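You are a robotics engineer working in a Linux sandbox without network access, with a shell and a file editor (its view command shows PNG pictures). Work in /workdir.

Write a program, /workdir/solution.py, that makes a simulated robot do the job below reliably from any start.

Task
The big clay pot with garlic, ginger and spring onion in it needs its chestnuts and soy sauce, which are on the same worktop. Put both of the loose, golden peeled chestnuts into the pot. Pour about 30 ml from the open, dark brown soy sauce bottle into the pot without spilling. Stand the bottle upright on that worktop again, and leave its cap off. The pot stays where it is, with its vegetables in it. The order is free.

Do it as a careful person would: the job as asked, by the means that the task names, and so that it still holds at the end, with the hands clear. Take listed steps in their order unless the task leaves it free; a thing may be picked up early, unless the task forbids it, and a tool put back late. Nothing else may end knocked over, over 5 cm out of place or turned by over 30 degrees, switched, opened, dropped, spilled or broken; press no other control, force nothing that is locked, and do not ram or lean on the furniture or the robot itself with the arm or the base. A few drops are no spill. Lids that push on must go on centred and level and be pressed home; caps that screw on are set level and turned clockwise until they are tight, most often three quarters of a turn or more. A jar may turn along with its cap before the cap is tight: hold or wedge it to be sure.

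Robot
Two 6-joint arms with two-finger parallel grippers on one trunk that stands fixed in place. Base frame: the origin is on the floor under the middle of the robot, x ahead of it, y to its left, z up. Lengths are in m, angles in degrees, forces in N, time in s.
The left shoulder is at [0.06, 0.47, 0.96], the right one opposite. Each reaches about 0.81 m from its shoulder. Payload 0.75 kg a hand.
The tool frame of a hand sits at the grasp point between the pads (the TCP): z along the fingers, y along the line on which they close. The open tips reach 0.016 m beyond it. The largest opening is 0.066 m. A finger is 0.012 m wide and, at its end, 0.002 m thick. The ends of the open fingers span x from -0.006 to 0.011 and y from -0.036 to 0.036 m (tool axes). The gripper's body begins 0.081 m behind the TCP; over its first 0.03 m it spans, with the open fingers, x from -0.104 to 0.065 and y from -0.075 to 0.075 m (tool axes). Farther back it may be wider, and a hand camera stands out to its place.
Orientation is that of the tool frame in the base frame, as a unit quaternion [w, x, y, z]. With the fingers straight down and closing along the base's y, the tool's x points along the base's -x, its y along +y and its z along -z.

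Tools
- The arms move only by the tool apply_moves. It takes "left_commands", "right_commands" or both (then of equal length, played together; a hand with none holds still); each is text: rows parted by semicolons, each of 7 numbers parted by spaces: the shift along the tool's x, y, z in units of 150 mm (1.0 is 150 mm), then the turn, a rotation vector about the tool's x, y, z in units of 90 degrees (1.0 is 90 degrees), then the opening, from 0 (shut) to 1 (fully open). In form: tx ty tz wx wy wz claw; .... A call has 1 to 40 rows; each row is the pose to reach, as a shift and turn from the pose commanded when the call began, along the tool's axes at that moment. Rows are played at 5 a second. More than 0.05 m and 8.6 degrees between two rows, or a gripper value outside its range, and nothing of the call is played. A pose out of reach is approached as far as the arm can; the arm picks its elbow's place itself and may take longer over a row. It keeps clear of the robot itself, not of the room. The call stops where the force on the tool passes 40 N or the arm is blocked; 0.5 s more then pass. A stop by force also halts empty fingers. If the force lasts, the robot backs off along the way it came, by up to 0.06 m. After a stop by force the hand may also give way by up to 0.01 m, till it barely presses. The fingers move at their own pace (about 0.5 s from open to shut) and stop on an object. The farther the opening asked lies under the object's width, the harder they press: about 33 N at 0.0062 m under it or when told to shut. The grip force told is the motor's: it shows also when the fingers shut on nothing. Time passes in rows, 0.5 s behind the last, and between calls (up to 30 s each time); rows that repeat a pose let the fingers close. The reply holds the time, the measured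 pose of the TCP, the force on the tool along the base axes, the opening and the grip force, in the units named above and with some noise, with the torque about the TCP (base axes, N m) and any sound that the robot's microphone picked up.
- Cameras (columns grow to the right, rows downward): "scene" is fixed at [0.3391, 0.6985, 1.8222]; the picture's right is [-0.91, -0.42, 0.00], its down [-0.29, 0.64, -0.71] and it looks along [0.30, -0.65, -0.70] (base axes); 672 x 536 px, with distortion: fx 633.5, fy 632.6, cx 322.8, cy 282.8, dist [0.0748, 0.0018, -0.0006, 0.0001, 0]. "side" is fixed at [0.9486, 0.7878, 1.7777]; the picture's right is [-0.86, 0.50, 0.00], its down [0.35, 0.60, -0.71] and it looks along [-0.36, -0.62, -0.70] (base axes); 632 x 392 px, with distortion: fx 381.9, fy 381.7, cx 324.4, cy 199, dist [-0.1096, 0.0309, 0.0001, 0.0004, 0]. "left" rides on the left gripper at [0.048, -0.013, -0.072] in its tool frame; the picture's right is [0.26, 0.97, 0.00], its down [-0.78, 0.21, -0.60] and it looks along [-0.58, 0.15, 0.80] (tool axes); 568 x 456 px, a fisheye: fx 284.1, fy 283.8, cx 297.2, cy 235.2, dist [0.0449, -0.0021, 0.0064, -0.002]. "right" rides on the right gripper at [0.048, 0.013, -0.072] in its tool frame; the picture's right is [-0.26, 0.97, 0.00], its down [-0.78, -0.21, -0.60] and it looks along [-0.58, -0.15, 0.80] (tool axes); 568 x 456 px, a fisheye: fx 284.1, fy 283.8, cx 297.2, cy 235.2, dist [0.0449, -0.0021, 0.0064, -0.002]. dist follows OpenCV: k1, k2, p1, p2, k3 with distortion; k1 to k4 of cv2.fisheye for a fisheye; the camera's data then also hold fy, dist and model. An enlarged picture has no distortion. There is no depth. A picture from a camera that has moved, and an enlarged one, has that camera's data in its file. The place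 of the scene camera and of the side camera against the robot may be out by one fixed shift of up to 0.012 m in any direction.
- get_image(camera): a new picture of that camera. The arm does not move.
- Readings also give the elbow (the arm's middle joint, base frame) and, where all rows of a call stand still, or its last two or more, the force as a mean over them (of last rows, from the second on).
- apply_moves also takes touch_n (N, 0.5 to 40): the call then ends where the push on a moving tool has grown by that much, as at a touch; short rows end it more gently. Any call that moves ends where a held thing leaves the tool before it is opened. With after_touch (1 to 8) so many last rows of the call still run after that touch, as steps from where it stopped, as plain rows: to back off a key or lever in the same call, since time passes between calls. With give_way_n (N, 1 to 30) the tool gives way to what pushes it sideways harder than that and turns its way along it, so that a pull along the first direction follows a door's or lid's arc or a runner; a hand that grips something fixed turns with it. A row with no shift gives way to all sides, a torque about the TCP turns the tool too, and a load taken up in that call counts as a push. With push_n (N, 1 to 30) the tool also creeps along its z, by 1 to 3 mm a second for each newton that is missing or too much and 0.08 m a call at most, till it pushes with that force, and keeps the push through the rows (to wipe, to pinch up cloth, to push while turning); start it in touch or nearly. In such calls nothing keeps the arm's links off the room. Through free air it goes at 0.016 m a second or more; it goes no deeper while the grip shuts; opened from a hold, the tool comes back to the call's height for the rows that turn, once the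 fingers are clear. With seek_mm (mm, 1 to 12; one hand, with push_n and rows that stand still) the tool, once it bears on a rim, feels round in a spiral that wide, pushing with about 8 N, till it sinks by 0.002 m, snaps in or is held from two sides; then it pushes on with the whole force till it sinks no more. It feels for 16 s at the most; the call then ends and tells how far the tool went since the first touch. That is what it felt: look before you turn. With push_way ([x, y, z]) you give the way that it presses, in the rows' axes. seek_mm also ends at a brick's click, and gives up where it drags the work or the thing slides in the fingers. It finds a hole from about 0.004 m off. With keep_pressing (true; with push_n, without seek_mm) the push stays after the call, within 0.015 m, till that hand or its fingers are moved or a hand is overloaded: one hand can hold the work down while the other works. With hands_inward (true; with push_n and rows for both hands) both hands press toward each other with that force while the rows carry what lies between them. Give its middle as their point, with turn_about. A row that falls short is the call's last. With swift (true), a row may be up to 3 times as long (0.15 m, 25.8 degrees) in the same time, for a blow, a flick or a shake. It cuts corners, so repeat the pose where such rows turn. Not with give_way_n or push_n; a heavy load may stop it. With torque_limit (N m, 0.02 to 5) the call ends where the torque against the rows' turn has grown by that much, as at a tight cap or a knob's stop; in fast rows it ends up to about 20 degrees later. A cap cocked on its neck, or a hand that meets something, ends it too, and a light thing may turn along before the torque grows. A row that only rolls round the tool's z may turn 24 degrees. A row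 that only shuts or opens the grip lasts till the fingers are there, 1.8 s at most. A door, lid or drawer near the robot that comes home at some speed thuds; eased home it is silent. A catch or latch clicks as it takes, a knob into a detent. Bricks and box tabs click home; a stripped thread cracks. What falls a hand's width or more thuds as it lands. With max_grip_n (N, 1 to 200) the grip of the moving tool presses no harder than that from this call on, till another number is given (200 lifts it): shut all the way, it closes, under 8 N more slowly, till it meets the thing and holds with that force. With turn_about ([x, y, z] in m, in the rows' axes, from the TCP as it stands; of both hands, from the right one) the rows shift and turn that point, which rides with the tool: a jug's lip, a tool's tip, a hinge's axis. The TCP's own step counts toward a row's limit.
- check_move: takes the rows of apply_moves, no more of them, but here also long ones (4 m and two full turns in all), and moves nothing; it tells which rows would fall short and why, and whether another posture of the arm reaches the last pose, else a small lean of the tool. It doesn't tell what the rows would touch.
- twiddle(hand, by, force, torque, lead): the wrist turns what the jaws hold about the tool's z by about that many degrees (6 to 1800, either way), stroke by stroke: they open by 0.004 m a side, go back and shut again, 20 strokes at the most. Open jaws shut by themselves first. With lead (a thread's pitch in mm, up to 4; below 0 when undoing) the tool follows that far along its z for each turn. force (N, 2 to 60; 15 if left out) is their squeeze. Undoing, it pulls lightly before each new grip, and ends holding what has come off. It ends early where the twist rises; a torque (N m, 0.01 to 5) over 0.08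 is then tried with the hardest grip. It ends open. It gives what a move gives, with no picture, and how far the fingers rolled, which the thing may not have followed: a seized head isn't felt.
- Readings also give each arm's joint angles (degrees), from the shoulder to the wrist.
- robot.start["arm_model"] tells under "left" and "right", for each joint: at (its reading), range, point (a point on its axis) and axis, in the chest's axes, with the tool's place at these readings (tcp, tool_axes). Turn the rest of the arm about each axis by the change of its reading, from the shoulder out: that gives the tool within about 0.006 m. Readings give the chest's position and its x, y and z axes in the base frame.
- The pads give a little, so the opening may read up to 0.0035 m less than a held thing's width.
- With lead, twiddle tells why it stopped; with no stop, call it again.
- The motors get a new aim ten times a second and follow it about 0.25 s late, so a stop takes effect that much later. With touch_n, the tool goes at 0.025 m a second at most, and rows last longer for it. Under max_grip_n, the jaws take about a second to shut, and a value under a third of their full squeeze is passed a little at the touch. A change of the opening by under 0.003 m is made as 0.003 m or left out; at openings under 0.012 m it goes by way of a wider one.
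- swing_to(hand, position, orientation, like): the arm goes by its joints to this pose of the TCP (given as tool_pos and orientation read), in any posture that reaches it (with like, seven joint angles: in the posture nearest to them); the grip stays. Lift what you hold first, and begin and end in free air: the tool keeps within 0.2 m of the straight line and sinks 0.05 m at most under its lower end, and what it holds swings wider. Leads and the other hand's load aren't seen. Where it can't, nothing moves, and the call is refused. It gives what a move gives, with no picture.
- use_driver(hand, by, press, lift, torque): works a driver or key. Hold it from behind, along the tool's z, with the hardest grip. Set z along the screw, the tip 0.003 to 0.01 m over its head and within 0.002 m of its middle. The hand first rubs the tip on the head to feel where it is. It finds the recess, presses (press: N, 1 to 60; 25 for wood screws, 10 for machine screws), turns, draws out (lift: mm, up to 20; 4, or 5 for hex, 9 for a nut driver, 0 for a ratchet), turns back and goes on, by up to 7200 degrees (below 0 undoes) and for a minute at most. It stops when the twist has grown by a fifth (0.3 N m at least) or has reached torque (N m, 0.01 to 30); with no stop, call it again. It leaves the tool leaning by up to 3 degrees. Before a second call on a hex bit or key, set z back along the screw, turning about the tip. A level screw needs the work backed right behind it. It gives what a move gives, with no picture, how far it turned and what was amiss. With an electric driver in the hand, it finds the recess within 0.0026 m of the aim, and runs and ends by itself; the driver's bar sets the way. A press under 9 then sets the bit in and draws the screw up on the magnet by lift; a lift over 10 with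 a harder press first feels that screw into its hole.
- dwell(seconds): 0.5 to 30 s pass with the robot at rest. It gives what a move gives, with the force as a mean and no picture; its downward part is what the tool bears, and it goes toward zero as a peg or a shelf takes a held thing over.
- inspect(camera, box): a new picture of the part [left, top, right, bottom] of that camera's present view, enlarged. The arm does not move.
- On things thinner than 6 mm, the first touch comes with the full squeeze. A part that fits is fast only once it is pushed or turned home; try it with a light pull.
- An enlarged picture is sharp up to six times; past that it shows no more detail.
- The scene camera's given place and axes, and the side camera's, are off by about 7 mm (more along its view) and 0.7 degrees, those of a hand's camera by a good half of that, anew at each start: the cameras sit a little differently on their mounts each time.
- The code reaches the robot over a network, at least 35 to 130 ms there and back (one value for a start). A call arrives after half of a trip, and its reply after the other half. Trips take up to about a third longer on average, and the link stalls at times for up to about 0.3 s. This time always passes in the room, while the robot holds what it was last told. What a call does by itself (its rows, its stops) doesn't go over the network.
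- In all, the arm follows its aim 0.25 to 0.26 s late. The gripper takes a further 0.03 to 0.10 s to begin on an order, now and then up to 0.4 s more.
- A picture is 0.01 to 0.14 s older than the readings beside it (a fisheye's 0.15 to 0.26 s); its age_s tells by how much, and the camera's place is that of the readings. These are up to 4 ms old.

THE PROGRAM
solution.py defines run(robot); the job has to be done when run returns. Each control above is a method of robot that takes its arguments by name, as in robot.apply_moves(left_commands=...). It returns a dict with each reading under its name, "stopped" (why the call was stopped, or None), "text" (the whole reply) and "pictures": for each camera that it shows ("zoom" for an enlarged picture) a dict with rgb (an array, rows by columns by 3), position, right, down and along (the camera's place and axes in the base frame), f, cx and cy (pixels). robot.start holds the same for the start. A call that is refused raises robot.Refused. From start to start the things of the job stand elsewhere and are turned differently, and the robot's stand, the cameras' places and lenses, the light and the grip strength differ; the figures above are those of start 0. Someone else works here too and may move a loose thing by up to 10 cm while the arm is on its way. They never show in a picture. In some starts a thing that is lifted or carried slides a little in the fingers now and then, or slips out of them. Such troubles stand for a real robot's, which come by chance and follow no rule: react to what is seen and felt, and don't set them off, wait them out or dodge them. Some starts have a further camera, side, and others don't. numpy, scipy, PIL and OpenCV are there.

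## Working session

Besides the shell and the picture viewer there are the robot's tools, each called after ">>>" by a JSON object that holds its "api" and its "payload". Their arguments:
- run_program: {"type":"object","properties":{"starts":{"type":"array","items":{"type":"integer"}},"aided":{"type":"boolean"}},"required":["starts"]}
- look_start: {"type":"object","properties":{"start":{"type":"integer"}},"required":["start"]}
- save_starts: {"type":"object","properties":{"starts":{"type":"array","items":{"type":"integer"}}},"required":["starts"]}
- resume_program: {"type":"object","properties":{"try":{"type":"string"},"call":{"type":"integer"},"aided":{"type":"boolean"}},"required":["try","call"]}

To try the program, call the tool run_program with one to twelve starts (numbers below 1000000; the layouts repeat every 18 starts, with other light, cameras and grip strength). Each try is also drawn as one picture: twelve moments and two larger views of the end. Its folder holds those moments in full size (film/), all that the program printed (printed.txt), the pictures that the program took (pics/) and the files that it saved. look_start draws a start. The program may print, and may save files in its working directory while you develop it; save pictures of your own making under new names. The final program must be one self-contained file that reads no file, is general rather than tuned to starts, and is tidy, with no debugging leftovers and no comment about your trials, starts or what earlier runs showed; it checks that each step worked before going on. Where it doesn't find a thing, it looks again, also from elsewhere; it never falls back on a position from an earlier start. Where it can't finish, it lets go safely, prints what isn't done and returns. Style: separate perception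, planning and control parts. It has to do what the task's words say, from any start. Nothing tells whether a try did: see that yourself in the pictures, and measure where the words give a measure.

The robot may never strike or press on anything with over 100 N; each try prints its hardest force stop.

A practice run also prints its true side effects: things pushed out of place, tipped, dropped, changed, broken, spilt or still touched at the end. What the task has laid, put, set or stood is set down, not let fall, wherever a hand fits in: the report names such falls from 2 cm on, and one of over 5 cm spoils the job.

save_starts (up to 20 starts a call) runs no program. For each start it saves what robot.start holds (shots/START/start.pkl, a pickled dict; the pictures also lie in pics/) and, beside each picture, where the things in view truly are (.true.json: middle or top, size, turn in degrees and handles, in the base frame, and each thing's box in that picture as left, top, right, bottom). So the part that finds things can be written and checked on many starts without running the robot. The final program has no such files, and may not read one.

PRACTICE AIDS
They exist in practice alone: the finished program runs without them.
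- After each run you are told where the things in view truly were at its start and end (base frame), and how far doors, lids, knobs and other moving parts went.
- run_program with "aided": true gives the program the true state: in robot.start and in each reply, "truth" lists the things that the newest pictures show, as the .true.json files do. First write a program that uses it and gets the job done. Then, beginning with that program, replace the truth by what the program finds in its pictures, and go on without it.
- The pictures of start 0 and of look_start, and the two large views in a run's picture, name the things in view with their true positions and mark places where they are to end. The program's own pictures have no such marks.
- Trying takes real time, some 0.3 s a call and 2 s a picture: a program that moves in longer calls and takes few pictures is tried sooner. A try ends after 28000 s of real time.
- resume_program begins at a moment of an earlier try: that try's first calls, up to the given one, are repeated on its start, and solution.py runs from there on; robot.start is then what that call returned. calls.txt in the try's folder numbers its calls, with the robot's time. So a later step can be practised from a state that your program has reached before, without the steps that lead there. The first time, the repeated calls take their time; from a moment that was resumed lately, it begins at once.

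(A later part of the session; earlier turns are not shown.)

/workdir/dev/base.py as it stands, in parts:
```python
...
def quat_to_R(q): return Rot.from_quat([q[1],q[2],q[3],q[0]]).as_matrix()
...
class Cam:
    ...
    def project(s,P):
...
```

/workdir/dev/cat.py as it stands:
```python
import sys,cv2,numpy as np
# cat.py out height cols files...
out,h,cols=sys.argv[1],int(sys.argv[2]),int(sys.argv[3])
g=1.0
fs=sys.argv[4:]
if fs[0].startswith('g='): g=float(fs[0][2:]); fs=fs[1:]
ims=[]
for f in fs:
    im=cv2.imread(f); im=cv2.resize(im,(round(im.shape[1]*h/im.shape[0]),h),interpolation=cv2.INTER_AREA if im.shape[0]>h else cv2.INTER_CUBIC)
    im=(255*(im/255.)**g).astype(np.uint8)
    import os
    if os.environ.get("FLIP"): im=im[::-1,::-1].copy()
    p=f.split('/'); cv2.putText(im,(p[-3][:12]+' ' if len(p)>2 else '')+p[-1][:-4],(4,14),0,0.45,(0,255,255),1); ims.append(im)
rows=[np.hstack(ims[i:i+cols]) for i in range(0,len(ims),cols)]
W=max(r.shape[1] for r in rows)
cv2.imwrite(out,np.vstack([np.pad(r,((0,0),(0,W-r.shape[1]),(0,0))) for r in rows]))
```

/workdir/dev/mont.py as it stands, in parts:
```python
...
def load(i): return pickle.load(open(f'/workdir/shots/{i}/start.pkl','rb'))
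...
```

View /workdir/dev/v.png

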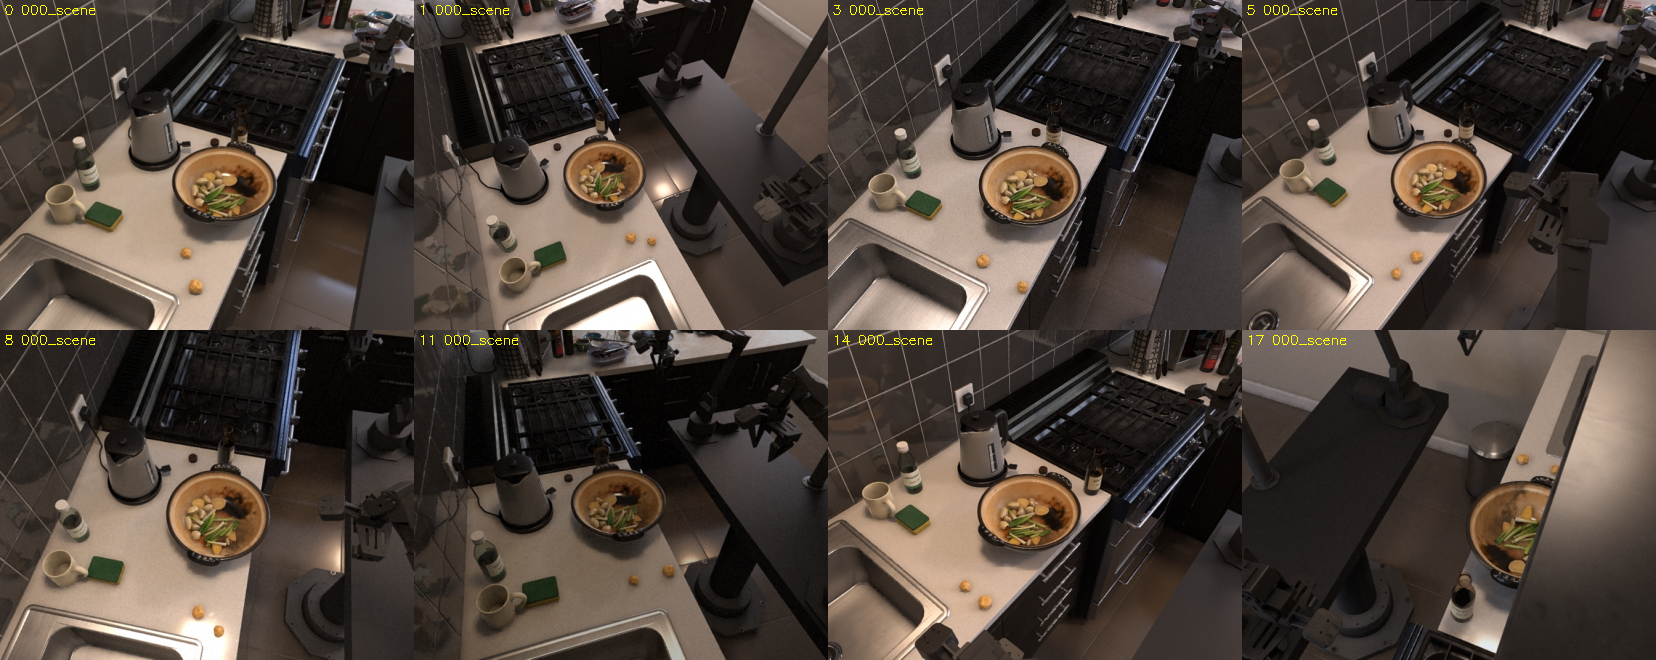

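```bash
cd /workdir && cat > dev/t.py <<'EOF'
import sys
exec(open('dev/base.py').read())
tiles=[]
for i in range(0,18,2):
  row=[]
  for side in ('left','right'):
    s=pickle.load(open(f'shots/{i}/start.pkl','rb')); c=Cam(s['pictures'][side]); p=np.array(s[side+'_tool_pos']); R=quat_to_R(s[side+'_orientation'])
    if i<4: print(side,(R.T@(c.pos-p)).round(4),(R.T@c.R).round(3).tolist(),c.K[0,0],c.K[:2,2],c.rgb.shape)
    for sg in (-1,1):
        uv=c.project(p+R@[0,sg*.033,.016]); 
        M=np.array([[4,0,100-4*uv[0]],[0,4,100-4*uv[1]]]); im=cv2.warpAffine(c.rgb,M,(200,200),flags=cv2.INTER_CUBIC)
        im=np.clip(im*(150/np.percentile(im,90)),0,255).astype(np.uint8); cv2.drawMarker(im,(100,100),(255,0,0),0,12); row.append(im)
  tiles.append(np.vstack(row))
cv2.imwrite('dev/v.png',np.hstack(tiles)[...,::-1])
EOF
python3 dev/t.py
```

```text
left [ 0.0476 -0.0133 -0.0735] [[0.256, -0.777, -0.576], [0.967, 0.205, 0.153], [-0.001, -0.596, 0.803]] 284.1 [297.2 235.2] (456, 568, 3)
right [ 0.0488  0.0138 -0.0722] [[-0.257, -0.775, -0.577], [0.966, -0.206, -0.153], [-0.0, -0.597, 0.802]] 284.1 [297.2 235.2] (456, 568, 3)
left [ 0.048  -0.0127 -0.0727] [[0.256, -0.775, -0.578], [0.967, 0.206, 0.152], [0.001, -0.598, 0.802]] 284.1 [297.2 235.2] (456, 568, 3)
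right [ 0.0488  0.0122 -0.0727] [[-0.256, -0.775, -0.577], [0.967, -0.205, -0.153], [0.0, -0.597, 0.802]] 284.1 [297.2 235.2] (456, 568, 3)
```

View /workdir/dev/v.png

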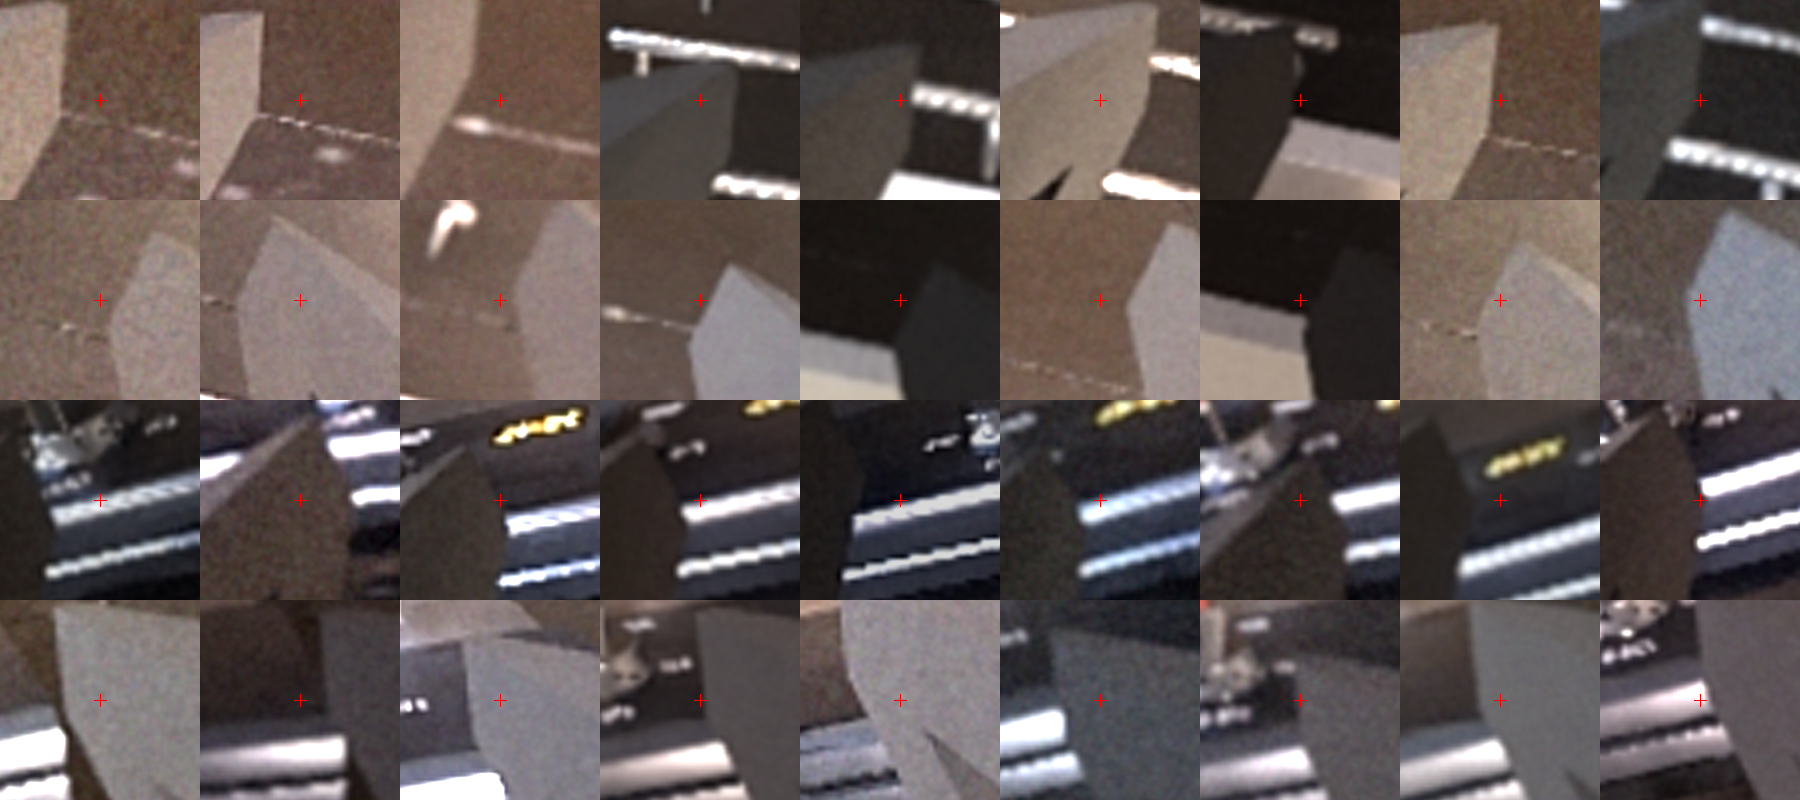

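```bash
cd /workdir && grep -E "tilt read|^roll|^dwell" runs/007_start0/printed.txt | cut -c1-100 | tail -32; FLIP=1 python3 dev/cat.py dev/v.png 330 6 g=0.7 $(ls runs/007_start0/pics/*zoom.png | sed -n '8,25p')
```

```text
roll -84.5 t 48.8 pos [ 0.6224 -0.2073  1.0838] err mm [  3.5   2.5 -22.5] deg [-1.8  0.6 -0.5] F [1
   tilt read 80.83 81 [1.034, 1.132]
roll -85.0 t 49.8 pos [ 0.6221 -0.2074  1.0831] err mm [  3.2   2.4 -23.2] deg [-1.9  0.5 -1. ] F [1
   tilt read 81.75 82 [1.034, 1.129]
roll -85.5 t 50.8 pos [ 0.6224 -0.2076  1.0841] err mm [  3.5   2.2 -22.2] deg [-1.7  0.6 -0.9] F [6
   tilt read 82.14 82 [1.036, 1.129]
roll -86.0 t 51.8 pos [ 0.6222 -0.2075  1.0838] err mm [  3.3   2.3 -22.5] deg [-1.9  0.6 -1.1] F [5
   tilt read 82.79 83 [1.036, 1.128]
roll -86.5 t 52.9 pos [ 0.6219 -0.2074  1.0835] err mm [  3.    2.4 -22.8] deg [-1.9  0.5 -0.7] F [7
   tilt read 82.88 83 [1.036, 1.128]
roll -87.0 t 53.9 pos [ 0.6217 -0.2076  1.0828] err mm [  2.8   2.2 -23.5] deg [-2.3  0.5 -1. ] F [-
   tilt read 83.49 83 [1.036, 1.126]
roll -87.5 t 54.9 pos [ 0.6218 -0.208   1.0837] err mm [  2.9   1.8 -22.6] deg [-2.1  0.6 -0.9] F [1
   tilt read 83.93 84 [1.037, 1.126]
roll -88.0 t 55.9 pos [ 0.622  -0.2078  1.0845] err mm [  3.1   2.  -21.8] deg [-1.8  0.5 -0.7] F [5
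   tilt read 84.33 84 [1.039, 1.126]
roll -88.5 t 56.9 pos [ 0.6219 -0.2077  1.0842] err mm [  3.    2.1 -22.1] deg [-2.   0.5 -0.9] F [5
   tilt read 84.90 85 [1.039, 1.125]
roll -89.0 t 58.1 pos [ 0.6218 -0.2084  1.0837] err mm [  2.9   1.4 -22.6] deg [-2.1  0.7 -1. ] F [2
   tilt read 85.46 85 [1.039, 1.123]
roll -89.5 t 59.1 pos [ 0.6221 -0.2079  1.085 ] err mm [  3.2   1.9 -21.3] deg [-1.8  0.7 -0.9] F [6
   tilt read 85.91 86 [1.041, 1.124]
roll -90.0 t 60.1 pos [ 0.6215 -0.2079  1.0843] err mm [  2.6   1.9 -22. ] deg [-2.   0.5 -0.9] F [5
   tilt read 86.30 86 [1.041, 1.122]
roll -90.5 t 61.1 pos [ 0.6221 -0.2079  1.0856] err mm [  3.2   1.9 -20.7] deg [-1.5  0.5 -0.8] F [1
   tilt read 86.75 87 [1.043, 1.123]
roll -91.0 t 62.1 pos [ 0.6216 -0.2077  1.085 ] err mm [  2.7   2.1 -21.3] deg [-1.8  0.4 -0.9] F [7
   tilt read 87.19 87 [1.043, 1.121]
dwell t 65.0 pos [ 0.6214 -0.2077  1.0852] err mm [  2.5   2.1 -21.1] deg [-1.7  0.4 -0.9] F [6.1, 4
dwell t 67.8 pos [ 0.6213 -0.2078  1.0854] err mm [  2.4   2.  -20.9] deg [-1.7  0.4 -0.9] F [6.0, 2
dwell t 70.6 pos [ 0.6212 -0.2079  1.0857] err mm [  2.3   1.9 -20.6] deg [-1.7  0.4 -0.9] F [4.9, 3
dwell t 73.4 pos [ 0.6211 -0.2079  1.086 ] err mm [  2.2   1.9 -20.3] deg [-1.7  0.4 -0.9] F [5.2, 3
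```

View /workdir/dev/v.png

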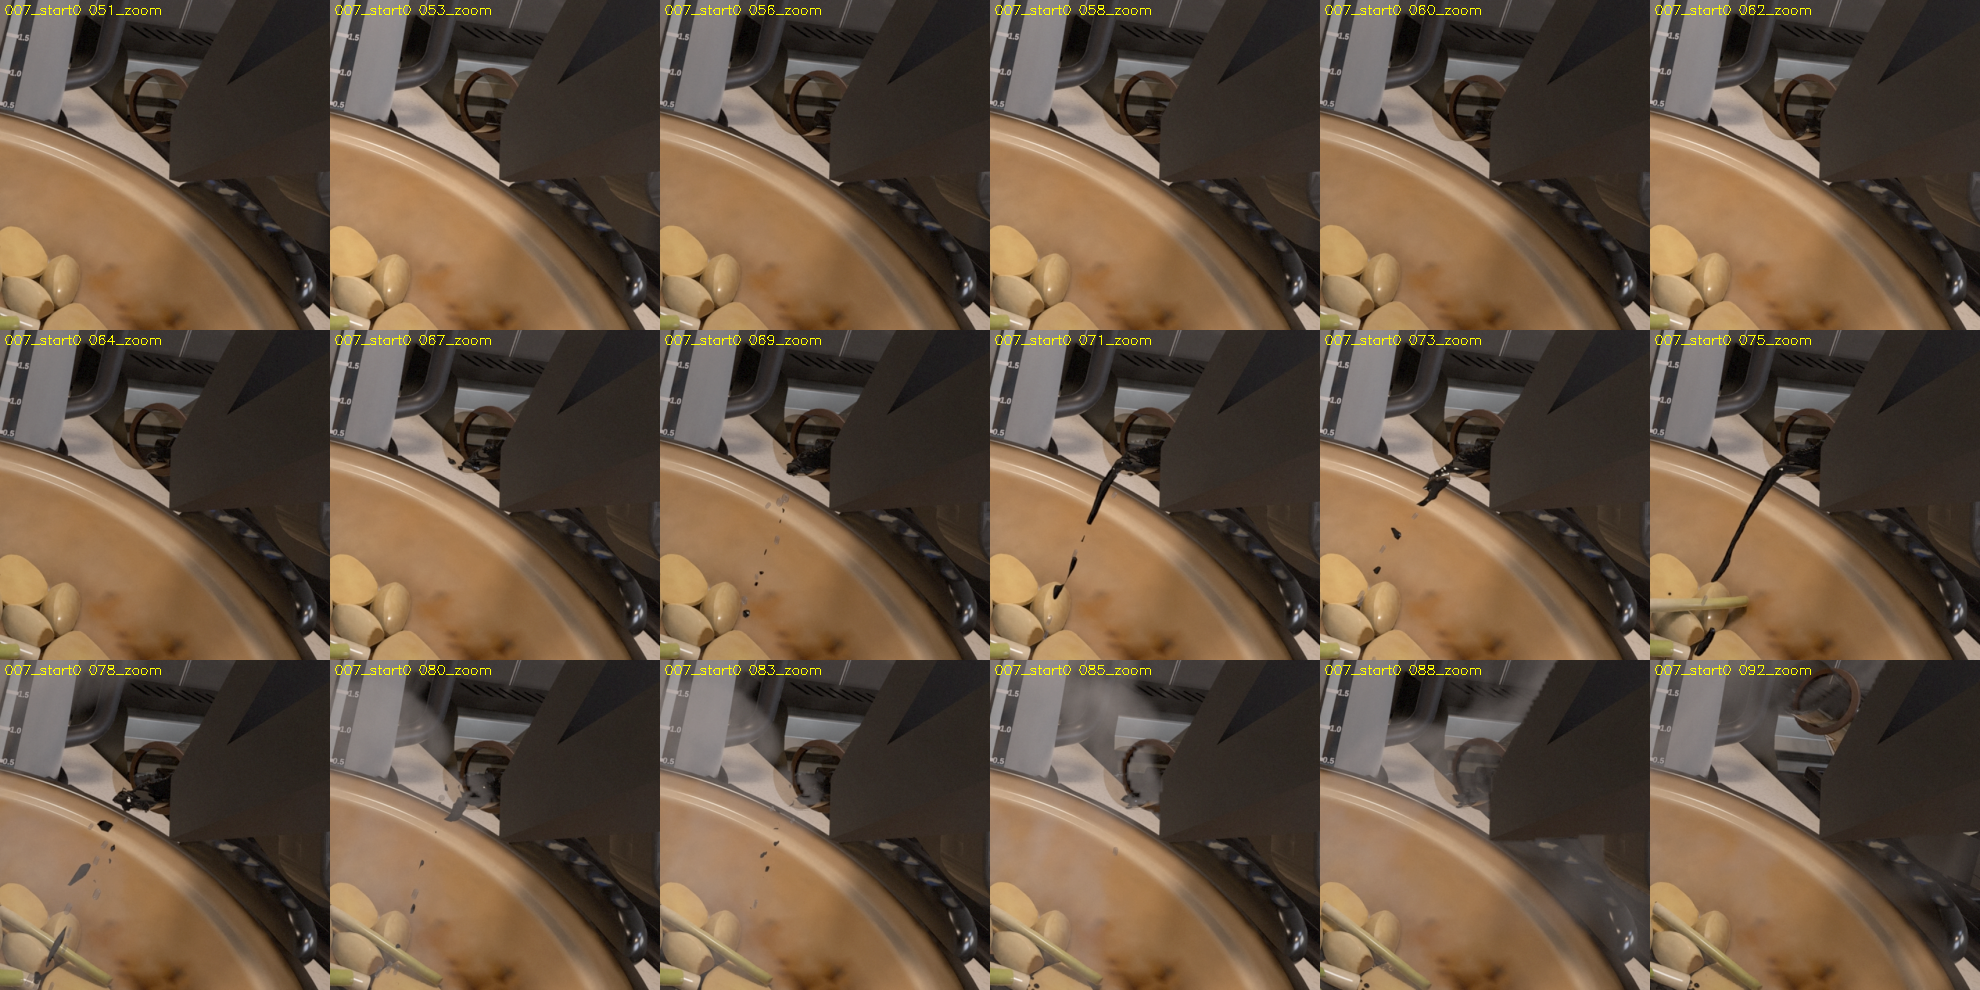

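```bash
cd /workdir && mkdir -p src && python3 - <<'EOF'
import pickle,numpy as np
for i in (0,1,5,9,17):
    s=pickle.load(open(f'shots/{i}/start.pkl','rb')); print(s['chest position'],s['arm_model']['left']['point'][1],s['arm_model']['right']['point'][1],s['left_tool_pos'],s['left_orientation'],s['right_orientation'],[k for k in s['pictures']['left'] if k!='rgb'] if i==0 else '')
EOF
cat > src/0_geom.py <<'EOF'
"""Puts the two chestnuts into the clay pot and pours about 30 ml of soy sauce after them.

Lengths are in m, angles in degrees and volumes in ml.  The parts are geometry,
perception (pictures to places), planning (places to poses), control (poses to
moves) and the job, which ties them together and checks every step.
"""
import warnings
from collections import namedtuple

import cv2
import numpy as np
from scipy.spatial.transform import Rotation

# ======================================================================================
# Sizes of the things, and geometry
# ======================================================================================

UP = np.array([0.0, 0.0, 1.0])
WORKTOP = 0.91
FULL_OPENING = 0.066

RIM_RADIUS, RIM_HEIGHT = 0.145, 0.095      # where the pot's pale inside meets its dark lip
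NUT_HEIGHT = 0.011                         # of a chestnut's middle over what it lies on
BOTTLE_HEIGHT = 0.188
BOTTLE_WALL = np.array([[0.027, 0.004], [0.027, 0.108], [0.0256, 0.1163],
                        [0.0129, 0.1533], [0.0129, 0.186]])          # radius, height
LABEL_EDGES = (0.0289, 0.0874, 0.0986)
SAUCE_RADIUS = 0.0255


class Trouble(Exception):
    """A step did not work."""


def unit(v):
    return v / np.linalg.norm(v, axis=-1, keepdims=True)


def turn(rotation_vector):
    return Rotation.from_rotvec(rotation_vector).as_matrix()


def turn_between(a, b):
    """The least rotation that takes direction a to direction b."""
    normal = np.cross(a, b)
    size = np.linalg.norm(normal) + 1e-12
    return turn(normal / size * np.arctan2(size, a @ b))


def angle_between(a, b):
    return np.degrees(np.arccos(np.clip(unit(a) @ unit(b), -1, 1)))


def across(axis, toward=(0.8, 0.6, 0.0)):
    """Two directions at right angles to an axis, the first as near to `toward` as may be."""
    first = unit(toward - (axis @ toward) * axis)
    return first, np.cross(axis, first)


def heading(yaw):
    return np.array([np.cos(np.radians(yaw)), np.sin(np.radians(yaw)), 0.0])


def bearing(v):
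    return np.degrees(np.arctan2(v[1], v[0]))


def at_height(p, z):
    return np.array([p[0], p[1], z])


def tool_axes(yaw, pitch, roll=0.0):
    """Axes of a tool that points toward `yaw`, `pitch` below level, camera underneath."""
    level = np.array([[0.0, 0.0, 1.0], [0.0, 1.0, 0.0], [-1.0, 0.0, 0.0]])
    return Rotation.from_euler("ZYX", [yaw, pitch, roll], degrees=True).as_matrix() @ level


class Pose(namedtuple("Pose", "p R")):
    """Place and axes of a tool."""

    def to_base(self, points):
        return self.p + np.asarray(points) @ self.R.T

    def to_tool(self, points):
        return (np.asarray(points) - self.p) @ self.R

    def shifted(self, shift):
        return Pose(self.p + shift, self.R)

    def backed(self, distance):
        return self.shifted(-distance * self.R[:, 2])


def pose_with(point, place, axes):
    """The pose with these axes that brings a point of the tool frame to a place."""
    return Pose(place - axes @ point, axes)


Body = namedtuple("Body", "foot axis")     # a round thing: middle of its foot, and its axis


EOF
cat > src/2_kin.py <<'EOF'
# ======================================================================================
# Planning
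# ======================================================================================

class Kinematics:
    """An arm as base turn, shoulder, elbow and a three-axis wrist (radians)."""

    UPPER, OFFSET, FORE, HAND = 0.3, 0.06, 0.3, 0.2
    STRETCH = 0.604                        # farthest that the wrist is sent from the shoulder
    EASY = 0.58                            # the same, with room left to make up for sag

    def __init__(self, start, side):
        self.side = side
        self.shoulder = (np.array(start["chest position"])
                         + np.array(start["arm_model"][side]["point"][1]) @ start["chest axes"])

    def azimuth(self, p):
        return bearing(p - self.shoulder)

    def extension(self, pose):
        return np.linalg.norm(pose.backed(self.HAND).p - self.shoulder)

    def in_plane(self, p, pitch, roll=0.0):
        """A pose whose tool points straight away from the shoulder."""
        return Pose(np.asarray(p, float), tool_axes(self.azimuth(p), pitch, roll))

    def steepest(self, p, most=70, limit=EASY):
        """The in-plane pose at p with the greatest pitch that the arm reaches."""
        for pitch in range(most, 0, -1):
            if self.extension(self.in_plane(p, pitch)) < limit:
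                break
        return self.in_plane(p, pitch)

    def joints(self, pose, near):
        """Joints for a pose (drawn in if it is out of reach), in the posture nearest `near`."""
        wrist = pose.backed(self.HAND).p - self.shoulder
        upper, fore = np.hypot(self.OFFSET, self.UPPER), self.FORE
        span = min(np.linalg.norm(wrist), self.STRETCH)
        bend = np.arccos((span ** 2 - upper ** 2 - fore ** 2) / (2 * upper * fore))
        lean = (np.arctan2(np.hypot(*wrist[:2]), wrist[2])
                - np.arctan2(fore * np.sin(bend), upper + fore * np.cos(bend)))
        base, crook = np.arctan2(wrist[1], wrist[0]), np.arctan2(self.OFFSET, self.UPPER)
        forearm = Rotation.from_euler("ZY", [base, lean + bend])
        with warnings.catch_warnings():
            warnings.simplefilter("ignore")
            a, b, c = (forearm.inv() * Rotation.from_matrix(pose.R)).as_euler("ZYZ")
        wrists = [np.array([a, b, c]),
                  np.array([a - np.copysign(np.pi, a), -b, c - np.copysign(np.pi, c)])]
        nearest = min(wrists, key=lambda w: np.abs(w - near[3:]).sum())
        return np.r_[base, lean - crook, bend + crook, nearest]

    def pose(self, q):
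        upper = Rotation.from_euler("ZY", q[:2])
        fore = Rotation.from_euler("ZY", [q[0], q[1] + q[2]])
        axes = (fore * Rotation.from_euler("ZYZ", q[3:])).as_matrix()
        return Pose(self.shoulder + upper.apply([self.OFFSET, 0, self.UPPER])
                    + fore.apply([0, 0, self.FORE]) + axes[:, 2] * self.HAND, axes)

    def path(self, q, goals, step, swing):
        """Joint rows through the goals: at most `step` and `swing` a row, eased at both ends."""
        knots, rows = [q], [0.0]
        for goal in goals:
            knots.append(self.joints(goal, knots[-1]))
            fine = [self.pose(k) for k in np.linspace(knots[-2], knots[-1], 7)]
            need = max(max(np.linalg.norm(b.p - a.p) / step,
                           Rotation.from_matrix(a.R.T @ b.R).magnitude() / np.radians(swing))
                       for a, b in zip(fine, fine[1:])) * 6
            joint_need = np.abs(knots[-1] - knots[-2]).max() / np.radians(10)
            rows.append(rows[-1] + max(need, joint_need, 1e-6))
        speeds = np.ones(int(np.ceil(rows[-1])) + (2 if rows[-1] > 1 else 0))
        if len(speeds) > 2:
            speeds[[0, -1]] = 0.4
        marks = np.cumsum(speeds) / speeds.sum() * rows[-1]
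        return np.array([np.interp(marks, rows, column) for column in np.array(knots).T]).T


EOF
cat > src/4_ctrl.py <<'EOF'
# ======================================================================================
# Control
# ======================================================================================

class Arm:
    """One arm: keeps the pose it was told (`aim`) and the pose it reads (`pose`)."""

    def __init__(self, robot, side):
        self.robot, self.side = robot, side
        self.kin = Kinematics(robot.start, side)
        self.mount_error = np.zeros(3)
        self.read(robot.start)
        self.home = self.pose
        self.adopt_reading()
        self.opening = min(self.width, FULL_OPENING)

    def read(self, reply):
        w, x, y, z = reply[self.side + "_orientation"]
        self.pose = Pose(np.array(reply[self.side + "_tool_pos"]),
                         Rotation.from_quat([x, y, z, w]).as_matrix())
        self.width = reply[self.side + "_grip_width"]
        mirror = 1 if self.side == "right" else -1
        angles = np.radians(reply[self.side + "_joint angles"])
        self.q_read = angles[[0, 1, 3, 4, 5, 6]] * [mirror, 1, 1, mirror, 1, mirror]
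        self.reply = reply
        return reply

    def adopt_reading(self):
        self.aim, self.q = self.pose, self.kin.joints(self.pose, self.q_read)

    def play(self, joint_rows, **options):
        """Sends joint rows as tool rows; a call that stops short raises Trouble."""
        for first in range(0, len(joint_rows), 40):
            batch = joint_rows[first:first + 40]
            poses = [self.kin.pose(q) for q in batch]
            rows = [np.r_[self.aim.to_tool(pose.p) / 0.15,
                          Rotation.from_matrix(self.aim.R.T @ pose.R).as_rotvec() / (np.pi / 2),
                          self.opening / FULL_OPENING] for pose in poses]
            text = ";".join(" ".join("%.5f" % v for v in row) for row in rows)
            reply = self.read(self.robot.apply_moves(**{self.side + "_commands": text}, **options))
            if reply["stopped"]:
                self.adopt_reading()
                raise Trouble(reply["stopped"])
            self.aim, self.q = poses[-1], batch[-1]

    def move(self, *goals, step=0.035, swing=7.0):
        self.play(self.kin.path(self.q, goals, step, swing))

    def correction(self, goal, gain=1.0):
        """The aim that makes up for the difference between the reading and a goal."""
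        p = self.aim.p + gain * (goal.p - self.pose.p)
        axes = turn(Rotation.from_matrix(goal.R @ self.pose.R.T).as_rotvec()) @ self.aim.R
        if abs(bearing(goal.R[:, 2]) - self.kin.azimuth(goal.p)) < 0.5:
            # A straight wrist would whirl round to follow a small turn out of the arm's plane.
            axes = turn(UP * np.radians(self.kin.azimuth(p) - bearing(axes[:, 2]))) @ axes
        return Pose(p, axes)

    def settle(self, goal, within=0.002, tries=4, step=0.015):
        """Steps toward a goal till the soft joints have really got there; returns the miss."""
        gain, miss = 1.0, np.linalg.norm(goal.p - self.pose.p)
        for _ in range(tries):
            self.move(self.correction(goal, gain), step=step, swing=4.0)
            before, miss = miss, np.linalg.norm(goal.p - self.pose.p)
            if miss < within:
                break
            gain = 1.8 if 0.6 * before < miss < 0.008 else 1.0
        return miss

    def set_jaws(self, opening, force=None):
        self.opening = float(np.clip(opening, 0, FULL_OPENING))
        self.play([self.q], **({"max_grip_n": force} if force else {}))

    def wait(self, seconds):
        self.read(self.robot.dwell(seconds=seconds))

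    def view(self, reply, name):
        camera = Camera(self.read(reply)["pictures"][name])
        camera.position = camera.position + self.pose.R @ self.mount_error
        return camera

    def look(self):
        return self.view(self.robot.get_image(camera=self.side), self.side)

    def enlarge(self, camera, points):
        """An enlarged picture of the part of this hand's view that holds the points."""
        return self.view(self.robot.inspect(camera=self.side, box=camera.box(points)), "zoom")


EOF
cat > src/1a_cam.py <<'EOF'
# ======================================================================================
# Perception
# ======================================================================================

class Camera:
    """A picture with the lens and the place that it was taken from."""

    def __init__(self, picture):
        self.rgb = np.asarray(picture["rgb"])
        self.size = np.array(self.rgb.shape[1::-1])
        self.position = np.array(picture["position"], float)
        axes = np.stack([picture["right"], picture["down"], picture["along"]], 1)
        self.axes = Rotation.from_matrix(axes).as_matrix()
        self.focal = np.array([picture["f"], picture.get("fy", picture["f"])], float)
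        self.centre = np.array([picture["cx"], picture["cy"]], float)
        self.dist = np.array(picture.get("dist", np.zeros(5)), float)
        self.fisheye = picture.get("model") == "fisheye"

    def project(self, points):
        x, y, z = np.moveaxis((np.asarray(points, float) - self.position) @ self.axes, -1, 0)
        if self.fisheye:
            off = np.hypot(x, y) + 1e-12
            angle = np.minimum(np.arctan2(off, z), 1.6)
            scale = angle * np.polyval(np.r_[self.dist[::-1], 1], angle ** 2) / off
            x, y = x * scale, y * scale
        else:
            k1, k2, p1, p2, k3 = self.dist
            x, y = x / np.maximum(z, 1e-3), y / np.maximum(z, 1e-3)
            r2 = np.minimum(x * x + y * y, 2.0)
            scale = 1 + r2 * (k1 + r2 * (k2 + r2 * k3))
            x, y = (x * scale + 2 * p1 * x * y + p2 * (r2 + 2 * x * x),
                    y * scale + 2 * p2 * x * y + p1 * (r2 + 2 * y * y))
        return np.stack([x, y], -1) * self.focal + self.centre

    def rays(self, pixels):
        lens = np.eye(3)
        lens[[0, 1], [0, 1]], lens[:2, 2] = self.focal, self.centre
        undistort = cv2.fisheye.undistortPoints if self.fisheye else cv2.undistortPoints
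        flat = undistort(np.asarray(pixels, float).reshape(-1, 1, 2), lens, self.dist)[:, 0]
        return unit(np.c_[flat, np.ones(len(flat))] @ self.axes.T)

    def shows(self, pixels):
        return ((pixels > 2) & (pixels < self.size - 3)).all(-1)

    def box(self, points):
        pixels = self.project(points)
        low = np.clip(pixels.min(0), 0, self.size - 12)
        high = np.clip(pixels.max(0), low + 12, self.size)
        return [int(v) for v in (*low, *high)]


def sample(image, pixels):
    """The image's values between pixels; zero outside it."""
    flat = np.asarray(pixels, np.float32).reshape(-1, 2)
    sheet = np.pad(flat, ((0, -len(flat) % 1024), (0, 0))).reshape(-1, 1024, 2)
    values = cv2.remap(image, sheet, None, cv2.INTER_LINEAR, borderMode=cv2.BORDER_CONSTANT)
    channels = image.shape[2:]
    return values.reshape((-1,) + channels)[:len(flat)].reshape(pixels.shape[:-1] + channels)


EOF
cat > dev/dbg.py <<'EOF'
def thing(r,name): return [t for t in r['truth'] if t['name']==name]
def show(A,tag=''):
    r=A.reply; e=np.degrees(Rotation.from_matrix(A.aim.R.T@A.pose.R).as_rotvec())
    print(tag,A.side[0],'t',r['t'],'pos',A.pose.p,'err',np.round((A.pose.p-A.aim.p)*1000),np.round(e,1),'F',r[A.side+'_contact_force'],'w',A.width,'q',r[A.side+'_joint angles'])
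def loadpic(f):
    import json
    p=json.load(open(f[:-4]+'.json')); p['rgb']=cv2.imread(f)[...,::-1].copy(); return Camera(p)
EOF
cat > dev/x3.py <<'EOF'
import pickle
def run(robot):
    s=robot.start; log={'truth':s['truth']}
    def keep(k,A,c): log[k]=dict(pic=A.reply['pictures'].get('zoom') or A.reply['pictures'][A.side],pose=tuple(A.pose),w=A.width,truth=A.reply.get('truth')); return c
    pot=np.array(thing(s,'clay pot')[0]['centre']); nuts=[np.array(t['centre']) for t in thing(s,'peeled chestnut')]
    L=Arm(robot,'left'); R=Arm(robot,'right')
    R.opening=0
    R.move(R.kin.in_plane(R.kin.shoulder+heading(22)*.40+UP*.31,60)); show(R,'survey'); keep('rsurvey',R,R.look())
    b=np.array(thing(R.reply,'soy sauce bottle')[0]['centre']); foot=at_height(b,WORKTOP); f=heading(R.kin.azimuth(b))
    R.opening=FULL_OPENING
    for name,back,z,pitch in (('g1',0.085,1.16,68),('g2',0.10,1.05,45),('g3',0.085,0.99,15)):
        g=R.kin.steepest(at_height(foot-f*back,z),pitch); R.move(g); R.settle(g,0.004,2); show(R,name)
        c=keep(name,R,R.look()); side=np.cross(f,UP)
        keep(name+'z',R,R.enlarge(c,[foot+UP*h+side*y+f*x for h in (-.01,.13) for y in (-.045,.045) for x in (-.03,.03)]))
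    R.move(R.kin.in_plane(at_height(foot-f*.12,1.08),45),R.home); show(R,'home')
    L.move(L.kin.steepest(np.array([.50,.30,1.12]),70)); show(L,'survey'); keep('lsurvey',L,L.look())
    g=L.kin.steepest(nuts[0]+UP*.11-heading(L.kin.azimuth(nuts[0]))*.04,70); L.move(g); keep('lnut',L,L.look())
    L.opening=0.03
    g=L.kin.steepest(at_height(pot-heading(L.kin.azimuth(pot))*.17,1.13),60); L.move(L.kin.steepest(at_height(g.p+[0,.1,0],1.15)),g); show(L,'pot'); keep('lpot',L,L.look())
    pickle.dump(log,open('log.pkl','wb'))
EOF
cat src/0_geom.py src/1a_cam.py src/2_kin.py src/4_ctrl.py dev/dbg.py dev/x3.py > solution.py; python3 -c "import solution"
```

```text
[-0.0, -0.0001, 0.9601] [0.06, 0.47, 0.0] [0.06, -0.47, 0.0] [0.3003, 0.4702, 1.158] [-0.003, 0.001, 1.0, 0.0] [-0.003, 0.001, 1.0, -0.001] ['position', 'right', 'down', 'along', 'f', 'cx', 'cy', 'fy', 'dist', 'model', 'age_s']
[0.0, -0.0002, 0.96] [0.06, 0.47, 0.0] [0.06, -0.47, 0.0] [0.3004, 0.4702, 1.1578] [-0.004, 0.0, 1.0, -0.001] [-0.003, -0.001, 1.0, 0.001] 
[0.0, -0.0, 0.96] [0.06, 0.47, 0.0] [0.06, -0.47, 0.0] [0.2516, 0.1454, 1.2086] [-0.002, 0.0, 1.0, 0.004] [-0.003, 0.0, 1.0, 0.0] 
[-0.0, -0.0001, 0.9598] [0.06, 0.47, 0.0] [0.06, -0.47, 0.0] [0.3005, 0.4699, 1.1576] [-0.004, -0.001, 1.0, 0.001] [-0.003, -0.001, 1.0, -0.001] 
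[-0.0001, -0.0001, 0.9601] [0.06, 0.47, 0.0] [0.06, -0.47, 0.0] [0.3001, 0.4703, 1.1581] [-0.003, 0.001, 1.0, 0.001] [-0.003, 0.001, 1.0, 0.001] 
```

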